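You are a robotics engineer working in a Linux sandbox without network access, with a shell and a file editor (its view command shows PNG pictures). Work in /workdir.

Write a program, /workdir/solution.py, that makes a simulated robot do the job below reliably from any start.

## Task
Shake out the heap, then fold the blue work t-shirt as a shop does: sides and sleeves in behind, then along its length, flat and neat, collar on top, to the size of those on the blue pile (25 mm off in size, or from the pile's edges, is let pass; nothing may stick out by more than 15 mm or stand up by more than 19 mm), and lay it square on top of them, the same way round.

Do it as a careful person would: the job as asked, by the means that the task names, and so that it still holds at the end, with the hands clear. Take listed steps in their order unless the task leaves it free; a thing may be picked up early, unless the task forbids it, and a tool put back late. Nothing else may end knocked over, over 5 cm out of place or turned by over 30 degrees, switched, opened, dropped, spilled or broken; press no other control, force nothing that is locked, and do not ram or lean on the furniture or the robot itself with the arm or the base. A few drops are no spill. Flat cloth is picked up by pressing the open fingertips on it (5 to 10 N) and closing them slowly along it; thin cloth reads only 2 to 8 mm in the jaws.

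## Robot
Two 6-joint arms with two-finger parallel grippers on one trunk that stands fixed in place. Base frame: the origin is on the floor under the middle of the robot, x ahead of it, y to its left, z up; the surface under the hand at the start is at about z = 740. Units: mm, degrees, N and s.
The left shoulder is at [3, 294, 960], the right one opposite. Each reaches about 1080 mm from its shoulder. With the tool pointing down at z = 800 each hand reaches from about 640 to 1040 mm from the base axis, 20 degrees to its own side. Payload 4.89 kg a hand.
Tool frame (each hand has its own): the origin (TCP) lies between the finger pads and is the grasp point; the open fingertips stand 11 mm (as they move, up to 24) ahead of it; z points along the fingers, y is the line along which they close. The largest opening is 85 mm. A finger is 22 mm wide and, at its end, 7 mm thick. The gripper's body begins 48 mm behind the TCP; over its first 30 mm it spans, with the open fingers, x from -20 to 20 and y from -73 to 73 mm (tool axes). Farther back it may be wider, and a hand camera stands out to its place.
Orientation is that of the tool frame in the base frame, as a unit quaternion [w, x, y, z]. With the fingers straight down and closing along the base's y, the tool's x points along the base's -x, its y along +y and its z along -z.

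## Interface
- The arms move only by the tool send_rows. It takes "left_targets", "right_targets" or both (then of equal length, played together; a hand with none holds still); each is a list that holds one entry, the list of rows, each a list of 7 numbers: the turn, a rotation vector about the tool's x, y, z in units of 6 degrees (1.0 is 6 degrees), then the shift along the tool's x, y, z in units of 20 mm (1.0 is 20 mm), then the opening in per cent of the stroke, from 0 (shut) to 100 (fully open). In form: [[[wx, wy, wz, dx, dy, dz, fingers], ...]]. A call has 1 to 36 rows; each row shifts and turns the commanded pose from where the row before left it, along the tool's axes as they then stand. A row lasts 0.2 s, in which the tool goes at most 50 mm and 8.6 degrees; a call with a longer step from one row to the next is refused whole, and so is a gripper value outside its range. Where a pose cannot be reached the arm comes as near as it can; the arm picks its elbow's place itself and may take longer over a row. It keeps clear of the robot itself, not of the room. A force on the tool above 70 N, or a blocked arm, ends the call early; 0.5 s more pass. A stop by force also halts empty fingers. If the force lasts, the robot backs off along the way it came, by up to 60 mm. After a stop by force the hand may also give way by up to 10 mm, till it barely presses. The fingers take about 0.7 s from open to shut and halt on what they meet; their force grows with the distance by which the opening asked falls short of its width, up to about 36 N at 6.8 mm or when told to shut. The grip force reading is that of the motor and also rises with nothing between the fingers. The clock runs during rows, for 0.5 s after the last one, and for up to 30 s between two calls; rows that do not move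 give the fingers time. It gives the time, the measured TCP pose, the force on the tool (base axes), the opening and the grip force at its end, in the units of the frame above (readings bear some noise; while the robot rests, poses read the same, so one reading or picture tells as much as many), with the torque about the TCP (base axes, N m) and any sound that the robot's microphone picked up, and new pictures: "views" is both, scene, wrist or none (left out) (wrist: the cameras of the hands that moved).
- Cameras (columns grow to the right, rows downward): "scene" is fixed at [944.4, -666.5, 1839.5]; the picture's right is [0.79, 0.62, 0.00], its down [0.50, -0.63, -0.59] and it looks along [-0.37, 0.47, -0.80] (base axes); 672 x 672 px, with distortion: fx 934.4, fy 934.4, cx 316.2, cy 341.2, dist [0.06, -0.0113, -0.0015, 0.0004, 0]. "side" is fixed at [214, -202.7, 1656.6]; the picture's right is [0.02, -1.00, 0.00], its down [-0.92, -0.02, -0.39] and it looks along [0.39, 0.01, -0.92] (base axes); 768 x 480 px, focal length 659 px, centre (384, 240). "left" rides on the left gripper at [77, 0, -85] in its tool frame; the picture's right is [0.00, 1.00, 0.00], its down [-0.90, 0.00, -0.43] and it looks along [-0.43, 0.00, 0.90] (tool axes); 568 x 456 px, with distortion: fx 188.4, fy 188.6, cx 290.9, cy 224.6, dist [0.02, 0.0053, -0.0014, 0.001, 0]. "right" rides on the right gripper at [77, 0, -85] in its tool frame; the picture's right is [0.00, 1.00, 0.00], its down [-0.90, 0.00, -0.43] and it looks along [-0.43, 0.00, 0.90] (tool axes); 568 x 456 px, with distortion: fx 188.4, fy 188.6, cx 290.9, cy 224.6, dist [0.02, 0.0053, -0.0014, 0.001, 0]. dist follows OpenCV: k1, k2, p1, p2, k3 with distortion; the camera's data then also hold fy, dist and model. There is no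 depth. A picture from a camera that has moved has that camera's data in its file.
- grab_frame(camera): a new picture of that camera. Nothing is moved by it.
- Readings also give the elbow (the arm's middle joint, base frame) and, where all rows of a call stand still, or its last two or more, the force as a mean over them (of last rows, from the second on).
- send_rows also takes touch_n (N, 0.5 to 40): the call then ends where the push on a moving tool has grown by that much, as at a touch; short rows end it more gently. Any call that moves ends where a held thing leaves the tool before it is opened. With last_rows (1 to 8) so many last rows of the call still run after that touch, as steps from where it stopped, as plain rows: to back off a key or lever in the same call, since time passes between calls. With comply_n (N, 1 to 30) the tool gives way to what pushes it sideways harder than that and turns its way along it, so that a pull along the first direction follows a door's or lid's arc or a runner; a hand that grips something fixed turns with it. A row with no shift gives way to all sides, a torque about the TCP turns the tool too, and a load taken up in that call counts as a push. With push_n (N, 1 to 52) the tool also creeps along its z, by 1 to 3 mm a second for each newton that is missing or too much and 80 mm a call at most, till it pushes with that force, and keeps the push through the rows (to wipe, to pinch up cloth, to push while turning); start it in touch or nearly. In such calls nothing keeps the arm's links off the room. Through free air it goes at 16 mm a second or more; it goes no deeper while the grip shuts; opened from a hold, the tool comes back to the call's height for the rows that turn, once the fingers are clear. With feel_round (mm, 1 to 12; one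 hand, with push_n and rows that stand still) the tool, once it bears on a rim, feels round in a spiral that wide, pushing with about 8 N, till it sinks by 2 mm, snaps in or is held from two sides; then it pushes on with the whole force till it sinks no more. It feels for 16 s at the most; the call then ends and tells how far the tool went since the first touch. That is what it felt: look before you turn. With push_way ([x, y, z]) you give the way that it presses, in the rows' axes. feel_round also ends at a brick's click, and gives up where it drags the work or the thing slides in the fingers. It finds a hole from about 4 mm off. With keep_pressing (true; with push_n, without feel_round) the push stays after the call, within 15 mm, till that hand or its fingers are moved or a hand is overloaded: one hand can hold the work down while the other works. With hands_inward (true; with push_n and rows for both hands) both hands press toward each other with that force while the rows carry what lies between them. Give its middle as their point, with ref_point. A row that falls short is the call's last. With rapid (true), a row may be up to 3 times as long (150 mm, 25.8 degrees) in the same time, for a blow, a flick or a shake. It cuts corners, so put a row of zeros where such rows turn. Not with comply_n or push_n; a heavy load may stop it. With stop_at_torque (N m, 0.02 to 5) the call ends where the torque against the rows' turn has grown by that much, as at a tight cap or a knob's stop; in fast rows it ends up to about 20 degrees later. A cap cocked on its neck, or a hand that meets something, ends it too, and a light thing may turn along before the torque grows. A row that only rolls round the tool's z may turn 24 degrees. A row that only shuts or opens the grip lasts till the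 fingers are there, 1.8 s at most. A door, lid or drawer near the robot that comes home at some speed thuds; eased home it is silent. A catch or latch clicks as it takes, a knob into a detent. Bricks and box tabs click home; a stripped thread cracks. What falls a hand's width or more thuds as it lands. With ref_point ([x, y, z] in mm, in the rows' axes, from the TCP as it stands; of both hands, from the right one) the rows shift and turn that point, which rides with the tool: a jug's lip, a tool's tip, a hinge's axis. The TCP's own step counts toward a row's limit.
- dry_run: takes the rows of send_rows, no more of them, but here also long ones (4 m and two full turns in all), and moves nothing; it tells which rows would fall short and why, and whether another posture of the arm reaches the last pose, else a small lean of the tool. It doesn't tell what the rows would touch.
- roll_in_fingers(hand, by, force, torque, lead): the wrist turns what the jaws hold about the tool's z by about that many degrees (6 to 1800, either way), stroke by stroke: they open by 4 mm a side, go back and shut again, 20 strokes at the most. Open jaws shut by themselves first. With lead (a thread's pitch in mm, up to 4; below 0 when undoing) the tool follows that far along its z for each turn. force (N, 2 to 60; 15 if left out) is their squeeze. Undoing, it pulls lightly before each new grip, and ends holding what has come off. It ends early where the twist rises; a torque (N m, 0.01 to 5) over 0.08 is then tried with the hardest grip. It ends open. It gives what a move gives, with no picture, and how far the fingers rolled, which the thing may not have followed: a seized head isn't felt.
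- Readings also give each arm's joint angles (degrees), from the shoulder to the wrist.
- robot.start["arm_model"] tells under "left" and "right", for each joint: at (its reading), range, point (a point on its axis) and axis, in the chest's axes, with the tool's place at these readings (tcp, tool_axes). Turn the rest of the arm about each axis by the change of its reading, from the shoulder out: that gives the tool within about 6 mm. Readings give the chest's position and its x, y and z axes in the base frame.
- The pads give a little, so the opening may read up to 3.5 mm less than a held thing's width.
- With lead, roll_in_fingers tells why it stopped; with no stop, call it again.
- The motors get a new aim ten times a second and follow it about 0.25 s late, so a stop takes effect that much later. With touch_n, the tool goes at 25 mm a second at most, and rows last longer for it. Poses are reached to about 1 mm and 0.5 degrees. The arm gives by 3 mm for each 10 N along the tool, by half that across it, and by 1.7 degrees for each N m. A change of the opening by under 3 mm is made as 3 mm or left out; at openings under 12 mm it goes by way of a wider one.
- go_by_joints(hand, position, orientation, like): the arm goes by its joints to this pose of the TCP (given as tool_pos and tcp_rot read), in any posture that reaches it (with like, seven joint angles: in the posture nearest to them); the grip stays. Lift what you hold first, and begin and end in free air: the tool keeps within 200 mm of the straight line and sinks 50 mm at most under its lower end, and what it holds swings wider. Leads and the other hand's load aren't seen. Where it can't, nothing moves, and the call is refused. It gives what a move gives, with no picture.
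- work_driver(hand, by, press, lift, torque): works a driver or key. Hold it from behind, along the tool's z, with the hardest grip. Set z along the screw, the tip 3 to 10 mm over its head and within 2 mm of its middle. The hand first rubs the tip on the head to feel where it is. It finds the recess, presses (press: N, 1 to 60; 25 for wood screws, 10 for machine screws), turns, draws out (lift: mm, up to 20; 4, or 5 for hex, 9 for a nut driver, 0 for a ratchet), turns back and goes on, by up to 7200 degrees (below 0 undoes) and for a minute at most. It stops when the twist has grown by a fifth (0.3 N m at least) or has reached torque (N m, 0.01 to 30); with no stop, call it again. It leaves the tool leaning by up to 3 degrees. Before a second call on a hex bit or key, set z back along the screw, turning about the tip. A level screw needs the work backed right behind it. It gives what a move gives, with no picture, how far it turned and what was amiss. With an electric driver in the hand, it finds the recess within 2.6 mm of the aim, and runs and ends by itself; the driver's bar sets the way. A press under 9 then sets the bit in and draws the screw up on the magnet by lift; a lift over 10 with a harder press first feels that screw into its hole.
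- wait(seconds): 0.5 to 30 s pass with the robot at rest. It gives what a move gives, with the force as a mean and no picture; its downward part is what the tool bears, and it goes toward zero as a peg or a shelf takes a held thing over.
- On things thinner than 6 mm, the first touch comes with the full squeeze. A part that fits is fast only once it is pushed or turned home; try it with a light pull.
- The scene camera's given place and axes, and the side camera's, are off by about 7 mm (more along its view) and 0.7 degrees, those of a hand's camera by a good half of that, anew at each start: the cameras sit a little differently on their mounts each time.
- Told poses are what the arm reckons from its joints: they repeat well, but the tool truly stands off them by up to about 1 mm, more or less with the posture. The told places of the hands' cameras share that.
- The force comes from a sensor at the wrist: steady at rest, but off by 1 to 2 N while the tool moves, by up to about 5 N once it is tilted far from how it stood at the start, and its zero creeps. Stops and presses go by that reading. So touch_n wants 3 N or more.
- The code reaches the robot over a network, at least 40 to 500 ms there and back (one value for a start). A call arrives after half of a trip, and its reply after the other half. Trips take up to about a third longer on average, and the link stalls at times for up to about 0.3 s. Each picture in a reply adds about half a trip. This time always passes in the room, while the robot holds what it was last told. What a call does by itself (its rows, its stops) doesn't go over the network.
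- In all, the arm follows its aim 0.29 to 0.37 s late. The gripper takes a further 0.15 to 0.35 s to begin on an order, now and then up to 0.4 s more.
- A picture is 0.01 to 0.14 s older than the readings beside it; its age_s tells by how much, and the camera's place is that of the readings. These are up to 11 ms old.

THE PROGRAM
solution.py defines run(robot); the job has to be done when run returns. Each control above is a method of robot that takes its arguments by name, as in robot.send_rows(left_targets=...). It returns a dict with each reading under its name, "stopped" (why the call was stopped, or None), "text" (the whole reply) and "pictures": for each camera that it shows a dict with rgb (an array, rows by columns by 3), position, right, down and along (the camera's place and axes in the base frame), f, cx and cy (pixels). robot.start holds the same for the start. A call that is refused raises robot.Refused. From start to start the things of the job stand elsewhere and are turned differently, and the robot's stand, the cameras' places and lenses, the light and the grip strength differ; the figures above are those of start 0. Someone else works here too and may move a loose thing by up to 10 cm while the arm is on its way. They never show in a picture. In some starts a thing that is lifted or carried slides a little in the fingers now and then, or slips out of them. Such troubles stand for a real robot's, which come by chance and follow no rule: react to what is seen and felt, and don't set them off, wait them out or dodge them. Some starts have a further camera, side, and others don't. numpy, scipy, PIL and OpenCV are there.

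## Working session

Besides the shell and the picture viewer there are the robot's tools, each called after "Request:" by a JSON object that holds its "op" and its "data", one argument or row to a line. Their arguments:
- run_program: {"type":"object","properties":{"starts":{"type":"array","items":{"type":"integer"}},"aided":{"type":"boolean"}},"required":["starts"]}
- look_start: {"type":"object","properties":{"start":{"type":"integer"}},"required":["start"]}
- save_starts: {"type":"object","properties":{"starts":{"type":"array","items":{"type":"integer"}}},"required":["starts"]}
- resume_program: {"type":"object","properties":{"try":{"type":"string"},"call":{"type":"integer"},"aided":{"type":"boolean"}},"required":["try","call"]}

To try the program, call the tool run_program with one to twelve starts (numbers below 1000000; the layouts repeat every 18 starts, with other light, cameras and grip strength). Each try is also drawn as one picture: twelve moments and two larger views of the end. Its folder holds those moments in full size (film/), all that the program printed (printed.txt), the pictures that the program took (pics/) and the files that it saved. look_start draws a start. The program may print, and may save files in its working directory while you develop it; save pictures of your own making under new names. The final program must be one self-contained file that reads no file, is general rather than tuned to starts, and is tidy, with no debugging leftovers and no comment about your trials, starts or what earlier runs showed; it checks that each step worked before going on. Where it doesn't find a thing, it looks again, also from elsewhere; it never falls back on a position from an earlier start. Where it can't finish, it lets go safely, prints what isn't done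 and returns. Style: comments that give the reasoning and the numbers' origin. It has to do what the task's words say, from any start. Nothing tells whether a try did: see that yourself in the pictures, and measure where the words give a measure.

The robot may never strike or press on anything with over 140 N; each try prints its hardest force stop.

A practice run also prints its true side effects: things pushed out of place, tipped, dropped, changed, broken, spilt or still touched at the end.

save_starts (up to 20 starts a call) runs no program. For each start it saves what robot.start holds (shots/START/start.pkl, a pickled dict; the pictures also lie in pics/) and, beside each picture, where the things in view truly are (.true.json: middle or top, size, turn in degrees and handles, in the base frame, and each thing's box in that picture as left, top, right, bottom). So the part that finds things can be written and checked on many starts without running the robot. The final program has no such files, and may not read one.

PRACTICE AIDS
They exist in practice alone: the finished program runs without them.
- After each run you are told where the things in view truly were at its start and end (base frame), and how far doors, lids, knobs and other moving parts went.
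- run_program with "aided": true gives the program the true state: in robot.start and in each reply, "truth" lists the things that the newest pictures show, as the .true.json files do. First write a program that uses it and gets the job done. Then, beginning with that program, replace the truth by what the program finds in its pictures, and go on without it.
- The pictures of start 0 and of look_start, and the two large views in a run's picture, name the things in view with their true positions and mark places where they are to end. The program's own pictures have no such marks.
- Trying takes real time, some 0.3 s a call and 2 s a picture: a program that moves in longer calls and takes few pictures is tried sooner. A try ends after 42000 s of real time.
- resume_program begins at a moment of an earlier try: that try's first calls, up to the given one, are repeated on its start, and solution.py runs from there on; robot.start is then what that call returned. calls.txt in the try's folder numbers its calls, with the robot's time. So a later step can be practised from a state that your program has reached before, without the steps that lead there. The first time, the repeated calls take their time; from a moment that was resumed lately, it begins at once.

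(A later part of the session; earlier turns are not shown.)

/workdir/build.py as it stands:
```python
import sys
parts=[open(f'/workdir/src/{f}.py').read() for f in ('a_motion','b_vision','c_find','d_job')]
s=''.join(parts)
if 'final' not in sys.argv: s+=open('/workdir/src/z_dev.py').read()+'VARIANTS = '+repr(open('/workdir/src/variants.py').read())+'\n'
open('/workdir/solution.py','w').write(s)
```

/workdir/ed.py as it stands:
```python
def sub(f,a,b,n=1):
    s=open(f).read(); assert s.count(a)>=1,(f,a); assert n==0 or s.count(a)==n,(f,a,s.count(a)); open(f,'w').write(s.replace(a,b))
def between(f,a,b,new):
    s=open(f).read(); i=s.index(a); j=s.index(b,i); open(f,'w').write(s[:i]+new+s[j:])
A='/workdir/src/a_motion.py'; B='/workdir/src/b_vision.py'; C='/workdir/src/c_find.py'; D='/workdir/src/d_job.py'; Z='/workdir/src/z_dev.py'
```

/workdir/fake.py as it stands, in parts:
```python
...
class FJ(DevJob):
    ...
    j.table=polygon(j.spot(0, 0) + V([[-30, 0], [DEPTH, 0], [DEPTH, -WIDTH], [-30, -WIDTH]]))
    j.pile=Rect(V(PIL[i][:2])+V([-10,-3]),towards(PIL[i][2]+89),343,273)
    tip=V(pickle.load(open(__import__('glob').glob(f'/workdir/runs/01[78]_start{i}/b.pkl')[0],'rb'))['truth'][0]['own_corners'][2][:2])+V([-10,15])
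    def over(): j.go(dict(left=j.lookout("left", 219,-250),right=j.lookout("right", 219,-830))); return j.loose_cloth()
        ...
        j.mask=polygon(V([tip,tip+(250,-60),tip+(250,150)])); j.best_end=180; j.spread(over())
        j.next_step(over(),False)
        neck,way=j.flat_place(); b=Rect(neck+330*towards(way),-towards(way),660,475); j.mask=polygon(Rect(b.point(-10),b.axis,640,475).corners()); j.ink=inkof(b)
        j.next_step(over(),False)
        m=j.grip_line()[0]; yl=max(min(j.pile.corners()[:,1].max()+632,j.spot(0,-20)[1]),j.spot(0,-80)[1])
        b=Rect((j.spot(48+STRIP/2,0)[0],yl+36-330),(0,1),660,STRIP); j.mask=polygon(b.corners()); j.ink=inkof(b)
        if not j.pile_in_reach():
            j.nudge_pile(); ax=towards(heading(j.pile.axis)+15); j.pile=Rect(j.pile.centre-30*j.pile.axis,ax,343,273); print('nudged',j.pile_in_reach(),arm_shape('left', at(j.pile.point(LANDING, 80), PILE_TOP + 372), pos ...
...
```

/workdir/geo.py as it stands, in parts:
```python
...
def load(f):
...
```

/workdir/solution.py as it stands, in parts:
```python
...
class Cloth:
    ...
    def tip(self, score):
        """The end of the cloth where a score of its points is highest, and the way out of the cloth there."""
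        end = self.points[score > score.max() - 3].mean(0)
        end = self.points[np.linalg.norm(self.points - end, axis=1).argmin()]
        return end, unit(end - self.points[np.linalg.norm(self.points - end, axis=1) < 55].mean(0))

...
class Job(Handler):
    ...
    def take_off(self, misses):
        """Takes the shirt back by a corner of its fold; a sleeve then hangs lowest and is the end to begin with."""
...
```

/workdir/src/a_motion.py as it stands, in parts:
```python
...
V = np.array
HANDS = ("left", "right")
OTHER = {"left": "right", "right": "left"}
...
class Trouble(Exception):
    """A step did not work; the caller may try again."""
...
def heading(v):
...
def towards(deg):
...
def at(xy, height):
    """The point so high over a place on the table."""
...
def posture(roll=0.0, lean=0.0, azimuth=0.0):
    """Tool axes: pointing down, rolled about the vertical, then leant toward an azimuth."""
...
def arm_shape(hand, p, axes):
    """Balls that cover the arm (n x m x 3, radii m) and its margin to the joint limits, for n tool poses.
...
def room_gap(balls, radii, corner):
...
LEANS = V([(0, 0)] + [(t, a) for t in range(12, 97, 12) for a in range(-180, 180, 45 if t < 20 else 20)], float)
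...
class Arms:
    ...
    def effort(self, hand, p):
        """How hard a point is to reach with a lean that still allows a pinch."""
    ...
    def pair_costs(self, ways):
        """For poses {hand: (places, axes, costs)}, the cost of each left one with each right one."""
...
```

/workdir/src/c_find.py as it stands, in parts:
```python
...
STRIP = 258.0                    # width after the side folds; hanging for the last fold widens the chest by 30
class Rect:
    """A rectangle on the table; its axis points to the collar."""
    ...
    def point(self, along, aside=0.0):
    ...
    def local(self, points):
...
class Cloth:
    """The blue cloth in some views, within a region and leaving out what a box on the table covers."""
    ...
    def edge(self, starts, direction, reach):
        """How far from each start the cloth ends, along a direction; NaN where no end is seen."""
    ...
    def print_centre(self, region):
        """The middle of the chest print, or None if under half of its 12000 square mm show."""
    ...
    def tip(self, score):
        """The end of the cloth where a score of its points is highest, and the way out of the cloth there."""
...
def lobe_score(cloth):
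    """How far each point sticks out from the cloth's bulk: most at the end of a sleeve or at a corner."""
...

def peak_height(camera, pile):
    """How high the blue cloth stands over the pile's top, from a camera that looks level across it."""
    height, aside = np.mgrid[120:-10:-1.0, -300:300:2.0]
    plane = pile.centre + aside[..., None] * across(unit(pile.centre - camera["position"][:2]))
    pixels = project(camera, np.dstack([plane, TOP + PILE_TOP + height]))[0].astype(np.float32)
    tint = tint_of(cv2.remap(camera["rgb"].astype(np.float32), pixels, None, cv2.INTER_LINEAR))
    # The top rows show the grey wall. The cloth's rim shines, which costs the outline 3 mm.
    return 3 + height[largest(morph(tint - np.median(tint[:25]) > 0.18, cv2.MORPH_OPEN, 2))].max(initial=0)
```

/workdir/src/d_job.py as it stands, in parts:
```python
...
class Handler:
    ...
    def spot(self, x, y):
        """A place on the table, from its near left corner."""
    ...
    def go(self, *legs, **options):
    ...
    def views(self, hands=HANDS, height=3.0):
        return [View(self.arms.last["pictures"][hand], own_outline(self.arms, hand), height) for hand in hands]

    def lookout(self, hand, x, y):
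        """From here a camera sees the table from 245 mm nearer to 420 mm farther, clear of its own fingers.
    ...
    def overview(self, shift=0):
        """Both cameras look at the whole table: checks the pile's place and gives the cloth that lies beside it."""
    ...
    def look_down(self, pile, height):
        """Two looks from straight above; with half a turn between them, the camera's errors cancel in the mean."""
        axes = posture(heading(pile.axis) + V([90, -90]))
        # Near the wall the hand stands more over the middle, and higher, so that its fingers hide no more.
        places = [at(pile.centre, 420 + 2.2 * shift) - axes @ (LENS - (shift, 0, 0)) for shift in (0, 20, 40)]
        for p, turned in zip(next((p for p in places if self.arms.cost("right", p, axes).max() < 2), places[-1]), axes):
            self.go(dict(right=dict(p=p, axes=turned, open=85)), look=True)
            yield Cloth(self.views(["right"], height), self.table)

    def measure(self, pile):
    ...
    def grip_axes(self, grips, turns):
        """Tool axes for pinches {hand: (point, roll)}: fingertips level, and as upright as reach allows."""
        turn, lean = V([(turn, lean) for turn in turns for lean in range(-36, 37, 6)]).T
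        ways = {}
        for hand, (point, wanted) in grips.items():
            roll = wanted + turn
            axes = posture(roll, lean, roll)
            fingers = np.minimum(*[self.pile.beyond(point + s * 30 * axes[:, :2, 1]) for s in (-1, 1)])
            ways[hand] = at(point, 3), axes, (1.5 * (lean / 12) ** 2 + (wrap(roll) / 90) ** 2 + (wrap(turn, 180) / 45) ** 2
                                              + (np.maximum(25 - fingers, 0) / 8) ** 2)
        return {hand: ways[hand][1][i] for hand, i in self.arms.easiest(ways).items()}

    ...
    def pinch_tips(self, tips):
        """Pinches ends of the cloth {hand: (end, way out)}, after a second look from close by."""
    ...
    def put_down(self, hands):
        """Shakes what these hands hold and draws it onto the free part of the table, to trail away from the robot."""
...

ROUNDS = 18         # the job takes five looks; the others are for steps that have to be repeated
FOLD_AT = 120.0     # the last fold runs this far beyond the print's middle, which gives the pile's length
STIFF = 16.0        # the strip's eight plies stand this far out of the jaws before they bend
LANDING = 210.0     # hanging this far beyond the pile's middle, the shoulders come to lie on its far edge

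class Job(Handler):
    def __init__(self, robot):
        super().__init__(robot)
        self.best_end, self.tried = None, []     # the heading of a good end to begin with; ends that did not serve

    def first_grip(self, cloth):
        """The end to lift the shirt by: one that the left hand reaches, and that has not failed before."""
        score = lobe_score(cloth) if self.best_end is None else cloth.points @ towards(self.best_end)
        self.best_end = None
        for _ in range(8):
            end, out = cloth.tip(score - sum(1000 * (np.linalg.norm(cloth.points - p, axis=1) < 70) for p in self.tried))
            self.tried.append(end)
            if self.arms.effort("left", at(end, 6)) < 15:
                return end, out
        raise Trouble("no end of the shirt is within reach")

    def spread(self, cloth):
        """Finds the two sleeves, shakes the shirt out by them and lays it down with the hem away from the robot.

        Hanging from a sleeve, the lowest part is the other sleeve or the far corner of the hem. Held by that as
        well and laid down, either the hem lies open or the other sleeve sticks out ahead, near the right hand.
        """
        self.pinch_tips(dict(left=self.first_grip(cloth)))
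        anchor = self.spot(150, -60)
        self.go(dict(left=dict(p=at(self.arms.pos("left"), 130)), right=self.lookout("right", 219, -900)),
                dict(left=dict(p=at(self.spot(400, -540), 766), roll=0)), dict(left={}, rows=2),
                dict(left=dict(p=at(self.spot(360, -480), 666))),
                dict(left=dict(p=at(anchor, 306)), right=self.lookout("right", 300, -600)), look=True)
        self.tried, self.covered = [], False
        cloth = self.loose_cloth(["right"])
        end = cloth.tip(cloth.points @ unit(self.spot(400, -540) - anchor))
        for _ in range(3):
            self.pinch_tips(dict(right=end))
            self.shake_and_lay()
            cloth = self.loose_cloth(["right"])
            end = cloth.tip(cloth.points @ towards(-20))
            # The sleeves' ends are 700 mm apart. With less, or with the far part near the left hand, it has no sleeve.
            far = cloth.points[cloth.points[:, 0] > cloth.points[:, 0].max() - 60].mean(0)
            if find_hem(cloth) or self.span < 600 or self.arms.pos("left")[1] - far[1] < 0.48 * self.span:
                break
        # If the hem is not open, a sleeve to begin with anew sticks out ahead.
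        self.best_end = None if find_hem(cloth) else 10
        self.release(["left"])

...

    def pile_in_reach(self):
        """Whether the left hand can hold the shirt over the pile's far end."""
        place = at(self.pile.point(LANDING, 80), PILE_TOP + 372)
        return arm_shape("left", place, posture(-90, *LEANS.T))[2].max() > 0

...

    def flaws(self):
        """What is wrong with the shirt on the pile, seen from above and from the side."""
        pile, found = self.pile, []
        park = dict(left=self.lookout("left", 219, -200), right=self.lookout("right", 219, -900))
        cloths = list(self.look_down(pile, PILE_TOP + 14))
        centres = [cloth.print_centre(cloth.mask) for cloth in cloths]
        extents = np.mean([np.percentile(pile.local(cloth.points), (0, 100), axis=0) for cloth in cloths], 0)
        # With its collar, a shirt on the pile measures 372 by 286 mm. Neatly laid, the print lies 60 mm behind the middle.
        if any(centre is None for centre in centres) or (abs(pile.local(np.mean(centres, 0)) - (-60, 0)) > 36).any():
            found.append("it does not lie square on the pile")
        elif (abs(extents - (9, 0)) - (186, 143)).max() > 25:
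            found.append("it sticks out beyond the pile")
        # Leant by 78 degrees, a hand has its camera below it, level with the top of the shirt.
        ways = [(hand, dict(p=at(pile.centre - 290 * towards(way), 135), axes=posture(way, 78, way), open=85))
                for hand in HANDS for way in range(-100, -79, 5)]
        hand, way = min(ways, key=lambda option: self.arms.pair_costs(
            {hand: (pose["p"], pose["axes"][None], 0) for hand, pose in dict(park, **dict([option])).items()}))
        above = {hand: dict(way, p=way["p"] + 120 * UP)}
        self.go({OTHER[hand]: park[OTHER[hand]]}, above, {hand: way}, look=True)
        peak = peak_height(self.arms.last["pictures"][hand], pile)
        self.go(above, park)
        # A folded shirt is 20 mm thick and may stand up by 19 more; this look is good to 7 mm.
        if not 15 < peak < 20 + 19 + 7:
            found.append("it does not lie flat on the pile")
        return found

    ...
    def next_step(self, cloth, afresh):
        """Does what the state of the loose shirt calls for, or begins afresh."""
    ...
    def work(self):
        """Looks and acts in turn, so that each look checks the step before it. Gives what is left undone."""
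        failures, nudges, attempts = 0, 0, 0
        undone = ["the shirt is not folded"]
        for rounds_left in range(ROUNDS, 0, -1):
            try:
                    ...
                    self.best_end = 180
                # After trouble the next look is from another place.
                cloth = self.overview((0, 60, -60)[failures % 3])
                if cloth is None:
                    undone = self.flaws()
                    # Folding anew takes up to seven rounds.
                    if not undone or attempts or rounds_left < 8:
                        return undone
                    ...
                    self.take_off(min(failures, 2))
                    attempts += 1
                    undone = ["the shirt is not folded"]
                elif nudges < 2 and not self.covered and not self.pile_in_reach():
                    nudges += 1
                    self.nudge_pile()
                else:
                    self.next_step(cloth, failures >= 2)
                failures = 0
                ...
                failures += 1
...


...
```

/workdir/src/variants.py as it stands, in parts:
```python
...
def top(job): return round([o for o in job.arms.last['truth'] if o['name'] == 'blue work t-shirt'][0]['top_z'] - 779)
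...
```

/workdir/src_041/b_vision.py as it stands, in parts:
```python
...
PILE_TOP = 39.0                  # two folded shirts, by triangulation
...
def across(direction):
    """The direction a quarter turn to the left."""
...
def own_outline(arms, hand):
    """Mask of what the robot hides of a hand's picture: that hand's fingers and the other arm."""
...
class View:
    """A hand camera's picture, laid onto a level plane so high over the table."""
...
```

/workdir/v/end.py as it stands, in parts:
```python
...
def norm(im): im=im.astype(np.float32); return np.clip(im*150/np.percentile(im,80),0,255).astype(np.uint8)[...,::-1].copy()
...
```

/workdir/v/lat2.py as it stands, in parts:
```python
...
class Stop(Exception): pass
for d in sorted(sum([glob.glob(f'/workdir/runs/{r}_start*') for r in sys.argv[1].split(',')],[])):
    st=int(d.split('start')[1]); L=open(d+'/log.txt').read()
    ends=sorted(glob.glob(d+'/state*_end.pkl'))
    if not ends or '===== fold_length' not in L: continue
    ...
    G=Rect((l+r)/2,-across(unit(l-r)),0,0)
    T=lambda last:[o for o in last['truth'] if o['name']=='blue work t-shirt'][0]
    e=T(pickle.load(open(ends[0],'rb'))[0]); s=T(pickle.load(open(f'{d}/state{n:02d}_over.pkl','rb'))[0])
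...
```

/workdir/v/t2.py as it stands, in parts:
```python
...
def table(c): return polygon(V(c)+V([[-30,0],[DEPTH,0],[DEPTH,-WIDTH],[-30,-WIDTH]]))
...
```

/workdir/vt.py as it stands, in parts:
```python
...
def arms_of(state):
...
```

```bash
cd /workdir; python - <<'E'
from ed import *
between(D,'''    def first_grip(self, cloth):''','''    def spread(self, cloth):''','''    def first_grip(self, cloth):
        """The hand and the end to lift the shirt by: one that has not failed before, and if possible for the left hand."""
        score = lobe_score(cloth) if self.best_end is None else cloth.points @ towards(self.best_end)
        self.best_end = None
        for hand in HANDS:
            passed = list(self.tried)
            for _ in range(8):
                end, out = cloth.tip(score - sum(1000 * (np.linalg.norm(cloth.points - p, axis=1) < 70) for p in passed))
                passed.append(end)
                if self.arms.effort(hand, at(end, 6)) < 15:
                    self.tried.append(end)
                    return {hand: (end, out)}
        raise Trouble("no end of the shirt is within reach")

''')
sub(D,'''        self.pinch_tips(dict(left=self.first_grip(cloth)))
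''','''        self.pinch_tips(self.first_grip(cloth))
        if "right" in self.holding:
            return self.put_down(["right"])
''')
between(D,'''    def pile_in_reach(self):''','''    def flaws(self):''','''    def reach_lacking(self):
        """How much margin the left arm lacks to hold the shirt over the pile's far end."""
        place = at(self.pile.point(LANDING, 80), PILE_TOP + 372)
        return 2 - arm_shape("left", place, posture(-90, *LEANS.T))[2].max()

    def nudge_pile(self):
        """Draws the pile's far left corner a little toward the robot, which turns its far end to the left hand."""
        before, axes = self.pile, posture(heading(self.pile.axis))
        # The finger meets the sloping shoulder 12 mm in; each further mm gains 3 of margin and shifts the pile by 0.8.
        depth = 12 + min(self.reach_lacking() / 3 + 3, 25, (NUDGE + 4 - self.nudged) / 0.8)
        start, end = [before.point(before.length / 2 + ahead, aside) for ahead, aside in ((50, 112), (-depth, 147))]
        back = end + 25 * before.axis
        self.go(dict(left=self.lookout("left", 219, -150)),
                *[dict(right=dict(p=at(point, height), axes=axes, open=0), step=step) for point, height, step
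                  in ((start, 110, 46), (start, 5, 20), (end, 5, 8), (back, 5, 20), (back, 110, 30))])
        self.pile = self.measure(before)
        self.nudged += max(np.linalg.norm(self.pile.centre - before.centre), 5)

''')
sub(D,'''LANDING = 210.0 ''','''NUDGE = 41.0        # the pile is shifted only if it is out of reach, and by less than the 50 mm that the task allows
LANDING = 210.0 ''')
sub(D,'''ends that did not serve
''','''ends that did not serve
        self.nudged = 0.0
''')
sub(D,'''                elif nudges < 2 and not self.covered and not self.pile_in_reach():
                    nudges += 1
''','''                elif self.reach_lacking() > 0 and self.nudged < NUDGE and not self.covered:
''')
sub(D,'failures, nudges, attempts = 0, 0, 0','failures, attempts = 0, 0')
sub(D,'''                # After trouble the next look is from another place.
                cloth = self.overview((0, 60, -60)[failures % 3])''','''                # If trouble lasts, the next looks are from other places.
                cloth = self.overview((0, 0, -60, 60)[failures % 4])''')
sub(D,'failures >= 2)','failures >= 3)')
between(D,'''        ways = [(hand, dict(p=at(pile.centre - 290''','''        peak = peak_height(''','''        ways = [(hand, [dict(p=at(pile.centre - 290 * towards(way), height), axes=posture(way, 78, way), open=85)
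                        for height in (255, 135)]) for hand in HANDS for way in range(-110, -64, 5)]
        hand, (above, level) = min(ways, key=lambda way: sum(self.arms.pair_costs(
            {hand: (pose["p"], pose["axes"][None], 0) for hand, pose in {**park, way[0]: own}.items()}) for own in way[1]))
        self.go({OTHER[hand]: park[OTHER[hand]]}, {hand: above}, {hand: level}, look=True)
''')
sub(D,'self.go(above, park)','self.go({hand: above}, park)')
sub(D,'''        # A folded shirt is 20 mm thick and may stand up by 19 more; this look is good to 7 mm.
        if not 15 < peak < 20 + 19 + 7:''','''        # Most of the folded shirt's top lies 28 mm over the pile, and nothing may stand up by more than 19.
        if not 15 < peak <= 28 + 19:''')
s=open('fake.py').read()
s=s.replace("j.pile=Rect(V(PIL[i][:2])+V([-10,-3]),towards(PIL[i][2]+89),343,273)","N=float(os.environ.get('NOISE',0)); rg=np.random.default_rng(int(N*100)+i); U=lambda *a: (N>0)*rg.uniform(-1,1,len(a))*V(a)\n    j.pile=Rect(V(PIL[i][:2])+V([-9,0])+U(8,8),towards(PIL[i][2]+90+U(1.5)[0]),345,276)")
s=s.replace("b=Rect(neck+330*towards(way),-towards(way),660,475)","b=Rect(neck+330*towards(way)+U(25,20),-towards(way+U(3)[0]),660,475)")
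s=s.replace("b=Rect((j.spot(48+STRIP/2,0)[0],yl+36-330),(0,1),660,STRIP)","b=Rect(V((j.spot(60+STRIP/2,0)[0],yl+36-330))+U(15,15),towards(90+U(3)[0]),660,STRIP)")
i=s.index("        if not j.pile_in_reach():"); k=s.index("        j.next_step(over(),False)\n        over(); j.mask")
s=s[:i]+"        if j.reach_lacking()>0: j.pile=Rect((495,-556),towards(5.5),345,276); print('nudged',j.reach_lacking())\n"+s[k:]
open('fake.py','w').write(s)
E
python build.py; (NOISE=1 python fake.py 12 > /tmp/f1 2>&1 & NOISE=2 python fake.py 12 > /tmp/f2 2>&1; wait); grep -hv NEAR /tmp/f1 /tmp/f2 | cut -c1-150
```

```text
0 clock 231.9 flat [  30. -350.] -10
1 clock 228.9 flat [  15. -350.] -10
2 clock 231.5 flat [  90. -360.] -5
    flaws   -- rows 21 {'room': 53, 'limits': 5, 'arms': 14} lean {'left': 10, 'right': 78} cpu 0.1
    flaws   -- rows 18 {'room': 50, 'limits': 5, 'arms': 12} lean {'left': 12, 'right': 78} cpu 1.3
3 clock 229.9 flat [  15. -350.] -10
4 clock 232.1 flat [  30. -350.] -10
5 clock 234.1 flat [  45. -350.] -10
6 clock 229.5 flat [  15. -350.] -10
nudged -13.553302516774238
7 clock 234.9 flat [  45. -350.] -10
8 clock 231.9 flat [   0. -350.] -10
9 clock 230.5 flat [  30. -350.] -10
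10 clock 229.7 flat [   0. -350.] -10
11 clock 233.9 flat [  60. -350.] -10
12 clock 234.3 flat [  60. -320.] -10
13 clock 230.1 flat [  15. -350.] -10
14 clock 231.5 flat [  60. -360.] -5
15 clock 229.9 flat [  30. -350.] -10
16 clock 232.3 flat [  60. -360.] -5
17 clock 227.3 flat [  15. -350.] -10
0 clock 231.9 flat [  30. -350.] -10
1 clock 228.9 flat [  15. -350.] -10
2 clock 232.3 flat [  90. -360.] -5
    flaws   -- rows 18 {'room': 51, 'limits': 5, 'arms': 16} lean {'left': 10, 'right': 78} cpu 0.1
    flaws   -- rows 20 {'room': 48, 'limits': 5, 'arms': 36} lean {'left': 12, 'right': 78} cpu 1.3
3 clock 229.7 flat [  15. -350.] -10
4 clock 231.9 flat [  30. -350.] -10
5 clock 233.1 flat [  45. -350.] -10
6 clock 229.1 flat [  15. -350.] -10
nudged -13.553302516774238
7 clock 234.1 flat [  45. -350.] -10
8 clock 231.9 flat [   0. -350.] -10
9 clock 230.5 flat [  30. -350.] -10
10 clock 229.7 flat [   0. -350.] -10
11 clock 234.3 flat [  60. -350.] -10
12 clock 235.5 flat [  60. -320.] -10
13 clock 229.9 flat [  15. -350.] -10
14 clock 230.1 flat [  60. -360.] -5
15 clock 230.1 flat [  30. -350.] -10
16 clock 232.5 flat [  60. -360.] -5
17 clock 227.3 flat [  15. -350.] -10
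```

```bash
cd /workdir; grep -h NEAR /tmp/f1 /tmp/f2 | awk '{print $1,$3,$4,$9}' | sort | uniq -c | sort -k5 -n | head -5; python - <<'E'
from vt import *
from v.t2 import TAB,PIL
for i in (2,14,17,9,3):
  c=V(PIL[i][:2])+V([-9,0])
  for h in HANDS:
    print(i,h,[(w,round(min(min(room_gap(*arm_shape(h,at(c-290*towards(w),z),posture(w,78,w)[None])[:2],TAB[i])[0],arm_shape(h,at(c-290*towards(w),z),posture(w,78,w)[None])[2][0]) for z in (135,255)))) for w in range(-130,-29,10)])
E
```

```text
      6 shake_and_lay right right 18
      6 shake_and_lay right right 19
      8 shake_and_lay left rack 19
      6 shake_and_lay right right 20
      2 fold_sides left rack 23
2 left [(-130, 27), (-120, 9), (-110, -9), (-100, -22), (-90, -19), (-80, -17), (-70, -85), (-60, -96), (-50, -63), (-40, -15), (-30, 41)]
2 right [(-130, -103), (-120, -55), (-110, -10), (-100, -7), (-90, -3), (-80, 1), (-70, 6), (-60, 11), (-50, 16), (-40, 22), (-30, 29)]
14 left [(-130, 29), (-120, 10), (-110, -8), (-100, -22), (-90, -19), (-80, 9), (-70, -51), (-60, -75), (-50, -59), (-40, -20), (-30, 30)]
14 right [(-130, -189), (-120, -132), (-110, -62), (-100, -4), (-90, 1), (-80, 6), (-70, 12), (-60, 19), (-50, 28), (-40, 31), (-30, 19)]
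17 left [(-130, -208), (-120, -14), (-110, 4), (-100, -14), (-90, -24), (-80, -13), (-70, 20), (-60, -26), (-50, -47), (-40, -37), (-30, -5)]
17 right [(-130, -506), (-120, -439), (-110, -355), (-100, -255), (-90, -140), (-80, -9), (-70, 26), (-60, 29), (-50, 11), (-40, -6), (-30, -18)]
9 left [(-130, -58), (-120, 4), (-110, -14), (-100, -24), (-90, -13), (-80, 20), (-70, -16), (-60, -39), (-50, -32), (-40, -3), (-30, 38)]
9 right [(-130, -235), (-120, -165), (-110, -81), (-100, 1), (-90, 7), (-80, 14), (-70, 22), (-60, 33), (-50, 23), (-40, 9), (-30, -5)]
3 left [(-130, -121), (-120, 5), (-110, -14), (-100, -24), (-90, -13), (-80, 19), (-70, -2), (-60, -27), (-50, -25), (-40, -1), (-30, 38)]
3 right [(-130, -284), (-120, -209), (-110, -121), (-100, -18), (-90, 9), (-80, 17), (-70, 27), (-60, 30), (-50, 14), (-40, -1), (-30, -15)]
```

```bash
cd /workdir; python - <<'E'
from ed import *
sub(D,'Leant by 78 degrees','Leant by 66 degrees'); sub(D,'posture(way, 78, way)','posture(way, 66, way)'); sub(D,'in (255, 135)]','in (200, 108)]')
sub(D,'range(-110, -64, 5)','range(-110, -69, 5)')
E
python build.py; (NOISE=3 python fake.py 18 0 1 2 3 4 5 6 7 8 > /tmp/f1 2>&1 & NOISE=4 python fake.py 18 9 10 11 12 13 14 15 16 17 > /tmp/f2 2>&1; wait); grep -hv NEAR /tmp/f1 /tmp/f2 | cut -c1-150 | sed 's/clock.*//' | tr '\n' ' '
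```

```text
0  1      fold_sides   -- rows 5 {'room': 48, 'limits': -5, 'arms': 122} lean {'left': 0, 'right': 36} cpu 0.1     fold_sides   -- rows 40 {'room': 62, 'limits': 14, 'arms': 132} lean {'left': 0, 'right': 36} cpu 0.7 2  3  4  5  6      fold_sides   -- rows 5 {'room': 48, 'limits': -8, 'arms': 110} lean {'left': 0, 'right': 36} cpu 0.1     fold_sides   -- rows 40 {'room': 62, 'limits': 10, 'arms': 126} lean {'left': 0, 'right': 36} cpu 3.8 nudged -13.553302516774238 7  8  9  10  11  12      fold_sides   -- rows 7 {'room': 73, 'limits': 86, 'arms': 12} lean {'left': 12, 'right': 0} cpu 0.2 13  14  15  16  17  
```

```bash
cd /workdir; for d in runs/03[89]_* runs/041_*; do s=${d##*start}; l=$((s%18)); awk -v l=$l '/=====/{st=$2} st=="fold_sides" && /^PINCH/{p=$0; getline; gsub(/array|[(){}\047]|left|right|cpu.*/,"",p); gsub(/[{}\047]|cpu.*|-- rows/,""); print l, p, $0}' $d/log.txt; done | sort -n | awk '$1==1||$1==6||$1==17||$1==12||$1==13||$1==3||$1==10||$1==8' | tr -s ' ' | cut -c1-150
```

```text
1 PINCH : [ 13.6, -456.1], -11, : [ 623.5, -583.2], -11 4 room: 70, limits: 9, arms: 152 lean left: 0, right: 24 
1 PINCH : [ 20.2, -472.1], -10, : [ 625.3, -587.6], -10 4 room: 70, limits: 11, arms: 137 lean left: 0, right: 24 
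1 PINCH : [ 24.4, -471.1], -11, : [ 628.3, -587.4], -11 4 room: 70, limits: -8, arms: 138 lean left: 0, right: 24 
3 PINCH : [ 7.5, -472. ], -11, : [ 609.6, -581.9], -11 5 room: 73, limits: 16, arms: 131 lean left: 0, right: 6 
3 PINCH : [ -4. , -447.8], -10, : [ 614.5, -579.7], -10 5 room: 73, limits: 35, arms: 148 lean left: 0, right: 12 
3 PINCH : [ 17.5, -468.4], -10, : [ 628.2, -575.5], -10 5 room: 73, limits: -9, arms: 135 lean left: 0, right: 6 
6 PINCH : [ 27.9, -480.4], -8, : [ 629.2, -585.3], -8 4 room: 60, limits: 16, arms: 131 lean left: 0, right: 30 
6 PINCH : [ 33. , -482.8], -9, : [ 622.8, -588. ], -9 4 room: 60, limits: 42, arms: 126 lean left: 0, right: 30 
10 PINCH : [ 26. , -455.6], -12, : [ 632. , -586.8], -12 5 room: 73, limits: 31, arms: 146 lean left: 0, right: 12 
10 PINCH : [ 28.7, -479.1], -10, : [ 627. , -575.7], -10 5 room: 73, limits: 30, arms: 114 lean left: 0, right: 12 
12 PINCH : [ 60.7, -455.1], -15, : [ 645.6, -605.7], -15 5 room: 73, limits: 161, arms: 36 lean left: 0, right: 0 
12 PINCH : [ 61.3, -462.6], -10, : [ 671. , -568.9], -10 5 room: 73, limits: 112, arms: 17 lean left: 6, right: 0 
13 PINCH : [ 12.8, -458.6], -10, : [ 625.7, -581.9], -10 5 room: 73, limits: -4, arms: 149 lean left: 0, right: 6 
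13 PINCH : [ 15.4, -469.6], -10, : [ 631.9, -584. ], -10 5 room: 73, limits: -14, arms: 142 lean left: 0, right: 6 
13 PINCH : [ 31. , -493.3], -10, : [ 623.8, -598.7], -10 5 room: 73, limits: 42, arms: 115 lean left: 0, right: 12 
17 PINCH : [ 18.9, -480.5], -9, : [ 619. , -584.9], -9 5 room: 70, limits: 11, arms: 128 lean left: 0, right: 24 
17 PINCH : [ 22.6, -467.3], -13, : [ 628.3, -595.5], -13 4 room: 60, limits: 21, arms: 142 lean left: 0, right: 30 
```

```bash
cd /workdir; sed -i 's/for lean in range(-36, 37, 6)/for lean in range(-36, 43, 6)/' src/d_job.py; cat > v/fl.py <<'E'
import sys,os; sys.path.insert(0,'/workdir')
from vt import *
from v.t2 import PIL,table
for d in sorted(sum([glob.glob(f'/workdir/runs/{r}_start*') for r in sys.argv[1].split(',')],[])):
  for f in sorted(glob.glob(d+'/state*_end.pkl'))[:1]:
    out=[]
    for g in (f,f.replace('_end','_end2')):
        last,corner,pile=pickle.load(open(g,'rb')); P=Rect(**pile); A=arms_of(last)
        c=Cloth([View(last['pictures']['right'],own_outline(A,'right'),PILE_TOP+14)],table(corner))
        ext=np.percentile(P.local(c.points),(0,100),axis=0)
        al=np.arange(-150,151,30)
        out.append((ext,V([c.edge(P.point(al),s*across(P.axis),220) for s in (1,-1)]),P.local(c.print_centre(c.mask))))
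    o=[o for o in last['truth'] if o['name']=='blue work t-shirt'][0]; tc=P.local(V(o['corners'])[:,:2])
    print(d[-8:],out[0][0].T.ravel().round(),out[1][0].T.ravel().round(),'true',tc.min(0).round(),tc.max(0).round(),'print',((out[0][2]+out[1][2])/2).round())
    pr=np.nanmean([o[1] for o in out],0); print('     ',pr[0].round().astype(int),pr[1].round().astype(int),'w',round(np.nanmedian(pr.sum(0))),round(np.nanmax(pr.sum(0))), 'nan',[int(np.isnan(o[1]).sum()) for o in out])
E
python v/fl.py 041 2>/dev/null
```

```text
start108 [-175.  204. -153.  130.] [-182.  195. -148.  147.] true [-177. -160.] [191. 126.] print [-52.  -9.]
      [128 126 126 126 128 130 132 136 138 136 128] [136 138 142 136 140 142 144 148 148 146 146] w 271 286 nan [8, 0]
start109 [-184.  205. -153.  149.] [-186.  203. -151.  152.] true [-170. -152.] [179. 133.] print [-62.  -3.]
      [132 131 132 136 142 143 148 148 148 148 146] [130 134 137 143 146 150 150 150 152 150 146] w 292 300 nan [6, 3]
start111 [-203.  181. -144.  154.] [-199.  185. -150.  150.] true [-193. -138.] [148. 154.] print [-85.   6.]
      [121 124 128 134 140 142 146 150 150 152 138] [132 138 142 142 144 142 146 146 148 146 123] w 284 299 nan [0, 0]
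start112 [-177.  203. -130.  160.] [-183.  199. -136.  154.] true [-173. -136.] [177. 168.] print [-56.  10.]
      [120 126 134 138 141 146 150 158 160 153 143] [132 133 134 132 132 132 132 130 132 132 125] w 272 292 nan [0, 2]
start113 [-186.  200. -148.  146.] [-191.  196. -148.  147.] true [-186. -152.] [174. 143.] print [-64.  11.]
      [144 142 143 143 145 146 146 146 146 142 140] [132 134 137 138 140 143 146 148 142 140 144] w 284 295 nan [0, 0]
start114 [-186.  201. -153.  138.] [-186.  202. -153.  148.] true [-181. -154.] [179. 135.] print [-67.  12.]
      [138 138 139 140 140 142 142 144 143 142 138] [136 134 140 142 140 144 144 150 154 150 150] w 286 296 nan [5, 0]
start115 [-158.  362. -153.  129.] [-166.  354. -177.  135.] true [ 123. -192.] [279. 105.] print [-74.  -0.]
      [125 128 126 125 127 128 131 132 132 132 116] [131 132 130 130 132 132 134 136 138 139 168] w 260 283 nan [1, 0]
start117 [-189.  195. -133.  164.] [-199.  185. -141.  153.] true [-200. -135.] [157. 157.] print [-74.   1.]
      [132 137 139 142 148 154 162 164 164 160 146] [136 136 134 136 136 136 138 137 134 129 124] w 284 300 nan [0, 4]
start118 [-179.  197. -147.  135.] [-180.  198. -151.  133.] true [-173. -158.] [182. 127.] print [-60.  -3.]
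      [124 123 126 128 128 132 131 132 134 134 132] [129 130 134 138 144 146 144 146 146 148 148] w 276 282 nan [0, 0]
start123 [-181.  204. -140.  158.] [-183.  203. -147.  152.] true [-171. -129.] [181. 159.] print [-54.  17.]
      [130 134 137 140 144 148 151 154 155 154 151] [133 134 134 134 136 136 139 141 142 140 134] w 284 297 nan [0, 0]
start125 [-182.  199. -149.  140.] [-181.  199. -138.  152.] true [-176. -143.] [171. 148.] print [-65.   3.]
      [120 122 125 128 132 137 142 145 146 145 144] [128 131 132 134 134 136 138 142 143 142 140] w 274 289 nan [0, 0]
```

```bash
cd /workdir; python - <<'E'
from ed import *
sub(D,'420 + 2.2 * shift','500 + 2.2 * shift')
sub(D,'self.look_down(pile, PILE_TOP + 14)','self.look_down(pile, PILE_TOP + 10)')
sub(D,'''            found.append("it sticks out beyond the pile")
''','''            found.append("it hangs over the pile's edge")
        elif np.ptp(extents[:, 1]) > 286 + 25 or min(bulge(cloth, pile) for cloth in cloths) > 15:
            found.append("a part sticks out at its side")
''')
sub(C,'''def peak_height(camera, pile):''','''def bulge(cloth, pile):
    """How far cloth sticks out of the straight line of either long side."""
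    along, worst = np.arange(-150, 151, 10.0), 0.0
    for side in (1, -1):
        edge = cloth.edge(pile.point(along), side * across(pile.axis), 260)
        seen = np.isfinite(edge)
        if seen.sum() > 10:
            worst = max(worst, (edge - np.polyval(np.polyfit(along[seen], edge[seen], 1), along))[seen].max())
    return worst


def peak_height(camera, pile):''')
sub(D,'ROUNDS = 18 ','ROUNDS = 26 ')
sub(D,'''                    # Folding anew takes up to seven rounds.
                    if not undone or attempts or rounds_left < 8:''','''                    # From a heap of its own making, folding anew may take ten rounds.
                    if not undone or rounds_left <= 10:''')
sub(D,'''                    attempts += 1
''','')
sub(D,'''        failures, attempts = 0, 0
        undone = ["the shirt is not folded"]''','''        failures, undone = 0, ["the shirt is not folded"]''')
E
sed -i 's/^    pr=np.nanmean.*/    print("   bulge",round(bulge(c,P)))/' v/fl.py; python v/fl.py 041 | grep bulge | tr '\n' ' '
python build.py; (NOISE=5 python fake.py 12 0 1 2 3 4 5 6 7 8 > /tmp/f1 2>&1 & NOISE=6 python fake.py 12 9 10 11 12 13 14 15 16 17 > /tmp/f2 2>&1; wait); grep -hv 'shake_and_lay.*NEAR' /tmp/f1 /tmp/f2 | cut -c1-150 | sed 's/clock.*//' | tr '\n' ' '; sed -n '/    def flaws/,$p' src/d_job.py
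```

```text
   bulge 5    bulge 6    bulge 5    bulge 8    bulge 6    bulge 4    bulge 27    bulge 9    bulge 5    bulge 4    bulge 4 0      fold_sides      NEAR left rack row 13 ball 26 24 [ 356.1  -42.6 1084.2] 1  2  3  4  5  6  nudged -13.553302516774238 7  8  9      fold_sides      NEAR left rack row 13 ball 26 24 [ 356.1  -42.5 1084.2] 10      fold_sides      NEAR left rack row 13 ball 26 24 [ 356.1  -42.6 1084.2] 11  12  13      fold_sides      NEAR left rack row 13 ball 26 23 [ 356.1  -42.3 1084.3] 14      fold_sides      NEAR left rack row 13 ball 26 24 [ 356.1  -42.5 1084.2] 15      fold_sides      NEAR left rack row 13 ball 26 24 [ 356.1  -42.4 1084.2] 16  17      fold_sides      NEAR left rack row 13 ball 26 24 [ 356.1  -42.5 1084.2]     def flaws(self):
        """What is wrong with the shirt on the pile, seen from above and from the side."""
        pile, found = self.pile, []
        park = dict(left=self.lookout("left", 219, -200), right=self.lookout("right", 219, -900))
        cloths = list(self.look_down(pile, PILE_TOP + 10))
        centres = [cloth.print_centre(cloth.mask) for cloth in cloths]
        extents = np.mean([np.percentile(pile.local(cloth.points), (0, 100), axis=0) for cloth in cloths], 0)
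        # With its collar, a shirt on the pile measures 372 by 286 mm. Neatly laid, the print lies 60 mm behind the middle.
        if any(centre is None for centre in centres) or (abs(pile.local(np.mean(centres, 0)) - (-60, 0)) > 36).any():
            found.append("it does not lie square on the pile")
        elif (abs(extents - (9, 0)) - (186, 143)).max() > 25:
            found.append("it hangs over the pile's edge")
        elif np.ptp(extents[:, 1]) > 286 + 25 or min(bulge(cloth, pile) for cloth in cloths) > 15:
            found.append("a part sticks out at its side")
        # Leant by 66 degrees, a hand has its camera below it, level with the top of the shirt.
        ways = [(hand, [dict(p=at(pile.centre - 290 * towards(way), height), axes=posture(way, 66, way), open=85)
                        for height in (200, 108)]) for hand in HANDS for way in range(-110, -69, 5)]
        hand, (above, level) = min(ways, key=lambda way: sum(self.arms.pair_costs(
            {hand: (pose["p"], pose["axes"][None], 0) for hand, pose in {**park, way[0]: own}.items()}) for own in way[1]))
        self.go({OTHER[hand]: park[OTHER[hand]]}, {hand: above}, {hand: level}, look=True)
        peak = peak_height(self.arms.last["pictures"][hand], pile)
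        self.go({hand: above}, park)
        # Most of the folded shirt's top lies 28 mm over the pile, and nothing may stand up by more than 19.
        if not 15 < peak <= 28 + 19:
            found.append("it does not lie flat on the pile")
        return found

    def take_off(self, misses):
        """Takes the shirt back by a corner of its fold; a sleeve then hangs lowest and is the end to begin with."""
        point = self.pile.point(-135 + 50 * misses, 90 - 30 * misses)
        self.pinch(dict(right=point), dict(right=heading(self.pile.axis) - 90), PILE_TOP + 22, turns=(0, 45, 90))
        self.put_down(["right"])
        self.best_end = 0

    def next_step(self, cloth, afresh):
        """Does what the state of the loose shirt calls for, or begins afresh."""
        # Lying flat it covers 0.95 of its length times its width, with the shoulders still folded over under 0.8.
        flat = cloth.area > 0.85 * LENGTH * HEM
        for step, find, likely in ((self.fold_length, find_strip, True), (self.fold_sides, find_flat, flat),
                                   (self.lay_flat, find_hem, not flat)):
            found = likely and not afresh and find(cloth)
            if found:
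                return step(found)
        if flat:
            # If it lies on its face, beginning with the sleeve on the right turns it over.
            self.best_end = -125 if cloth.print_centre(cloth.mask) is None else 105
        return self.spread(cloth)

    def work(self):
        """Looks and acts in turn, so that each look checks the step before it. Gives what is left undone."""
        failures, undone = 0, ["the shirt is not folded"]
        for rounds_left in range(ROUNDS, 0, -1):
            try:
                if self.table is None:
                    self.find_room()
                if failures and self.let_go():
                    self.best_end = 180
                # If trouble lasts, the next looks are from other places.
                cloth = self.overview((0, 0, -60, 60)[failures % 4])
                if cloth is None:
                    undone = self.flaws()
                    # From a heap of its own making, folding anew may take ten rounds.
                    if not undone or rounds_left <= 10:
                        return undone
                    print(f"Folding it anew: {'; '.join(undone)}.")
                    self.take_off(min(failures, 2))
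                    undone = ["the shirt is not folded"]
                elif self.reach_lacking() > 0 and self.nudged < NUDGE and not self.covered:
                    self.nudge_pile()
                else:
                    self.next_step(cloth, failures >= 3)
                failures = 0
            except Trouble as trouble:
                print(f"Trying again: {trouble}.")
                failures += 1
        return undone


def run(robot):
    job = Job(robot)
    undone = job.work()
    try:
        job.let_go()
    except Trouble as trouble:
        undone.append(f"the hands may not be clear ({trouble})")
    print(f"Not done: {'; '.join(undone)}." if undone else "The shirt lies folded on the pile.")
```

```bash
cd /workdir; python - <<'E'
from ed import *
between(D,'''    def flaws(self):''','''    def take_off(self, misses):''','''    def peak(self):
        """How high the shirt stands over the pile. Leant by 66 degrees, a hand has its camera level with the top."""
        park = dict(left=self.lookout("left", 219, -200), right=self.lookout("right", 219, -900))
        ways = [(hand, [dict(p=at(self.pile.centre - 290 * towards(way), height), axes=posture(way, 66, way), open=85)
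                        for height in (200, 108)]) for hand in HANDS for way in range(-110, -69, 5)]

        def cost(hand, pose):
            return self.arms.pair_costs({h: (way["p"], way["axes"][None], 0) for h, way in {**park, hand: pose}.items()})
        hand, (above, level) = min(ways, key=lambda way: sum(cost(way[0], pose) for pose in way[1]))
        self.go({OTHER[hand]: park[OTHER[hand]]}, {hand: above}, {hand: level}, look=True)
        camera = self.arms.last["pictures"][hand]
        self.go({hand: above}, park)
        return peak_height(camera, self.pile)

    def flaws(self):
        """What is wrong with the shirt on the pile, by the task's measures."""
        pile, cloths = self.pile, list(self.look_down(self.pile, PILE_TOP + 10))
        centres = [cloth.print_centre(cloth.mask) for cloth in cloths]
        # Neatly laid, the print lies 60 mm behind the middle.
        if any(centre is None for centre in centres) or (abs(pile.local(np.mean(centres, 0)) - (-60, 0)) > 36).any():
            return ["it does not lie square on the pile"]
        extents = np.mean([np.percentile(pile.local(cloth.points), (0, 100), axis=0) for cloth in cloths], 0)
        # With its collar, a shirt on the pile measures 372 by 286 mm, and its middle lies 9 mm farther out.
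        if (abs(extents - (9, 0)) - (186, 143)).max() > 25:
            return ["it hangs over the pile's edge"]
        if np.ptp(extents[:, 1]) > 286 + 25 or min(bulge(cloth, pile) for cloth in cloths) > 15:
            return ["a part of it sticks out"]
        # Most of the folded shirt is eight plies, or 25 mm, thick.
        return [] if abs(self.peak() - 25) <= 19 else ["it does not lie flat on the pile"]

''')
sub(C,'''        end = self.points[score > score.max() - 3].mean(0)
''','''        if not self.area:
            raise Trouble("the shirt is not to be seen")
        end = self.points[score > score.max() - 3].mean(0)
''')
E
python build.py; python fake.py 12 2 7; python build.py final; python -m pyflakes solution.py 2>&1 | head; awk 'length>128' solution.py | wc -l; wc solution.py; cp -r src src_042
```

```text
2 clock 222.5 flat [  90. -360.] -5
nudged -13.553302516774238
7 clock 223.7 flat [  45. -350.] -10
python3.13: No module named pyflakes
1
 1190  8852 66202 solution.py
```

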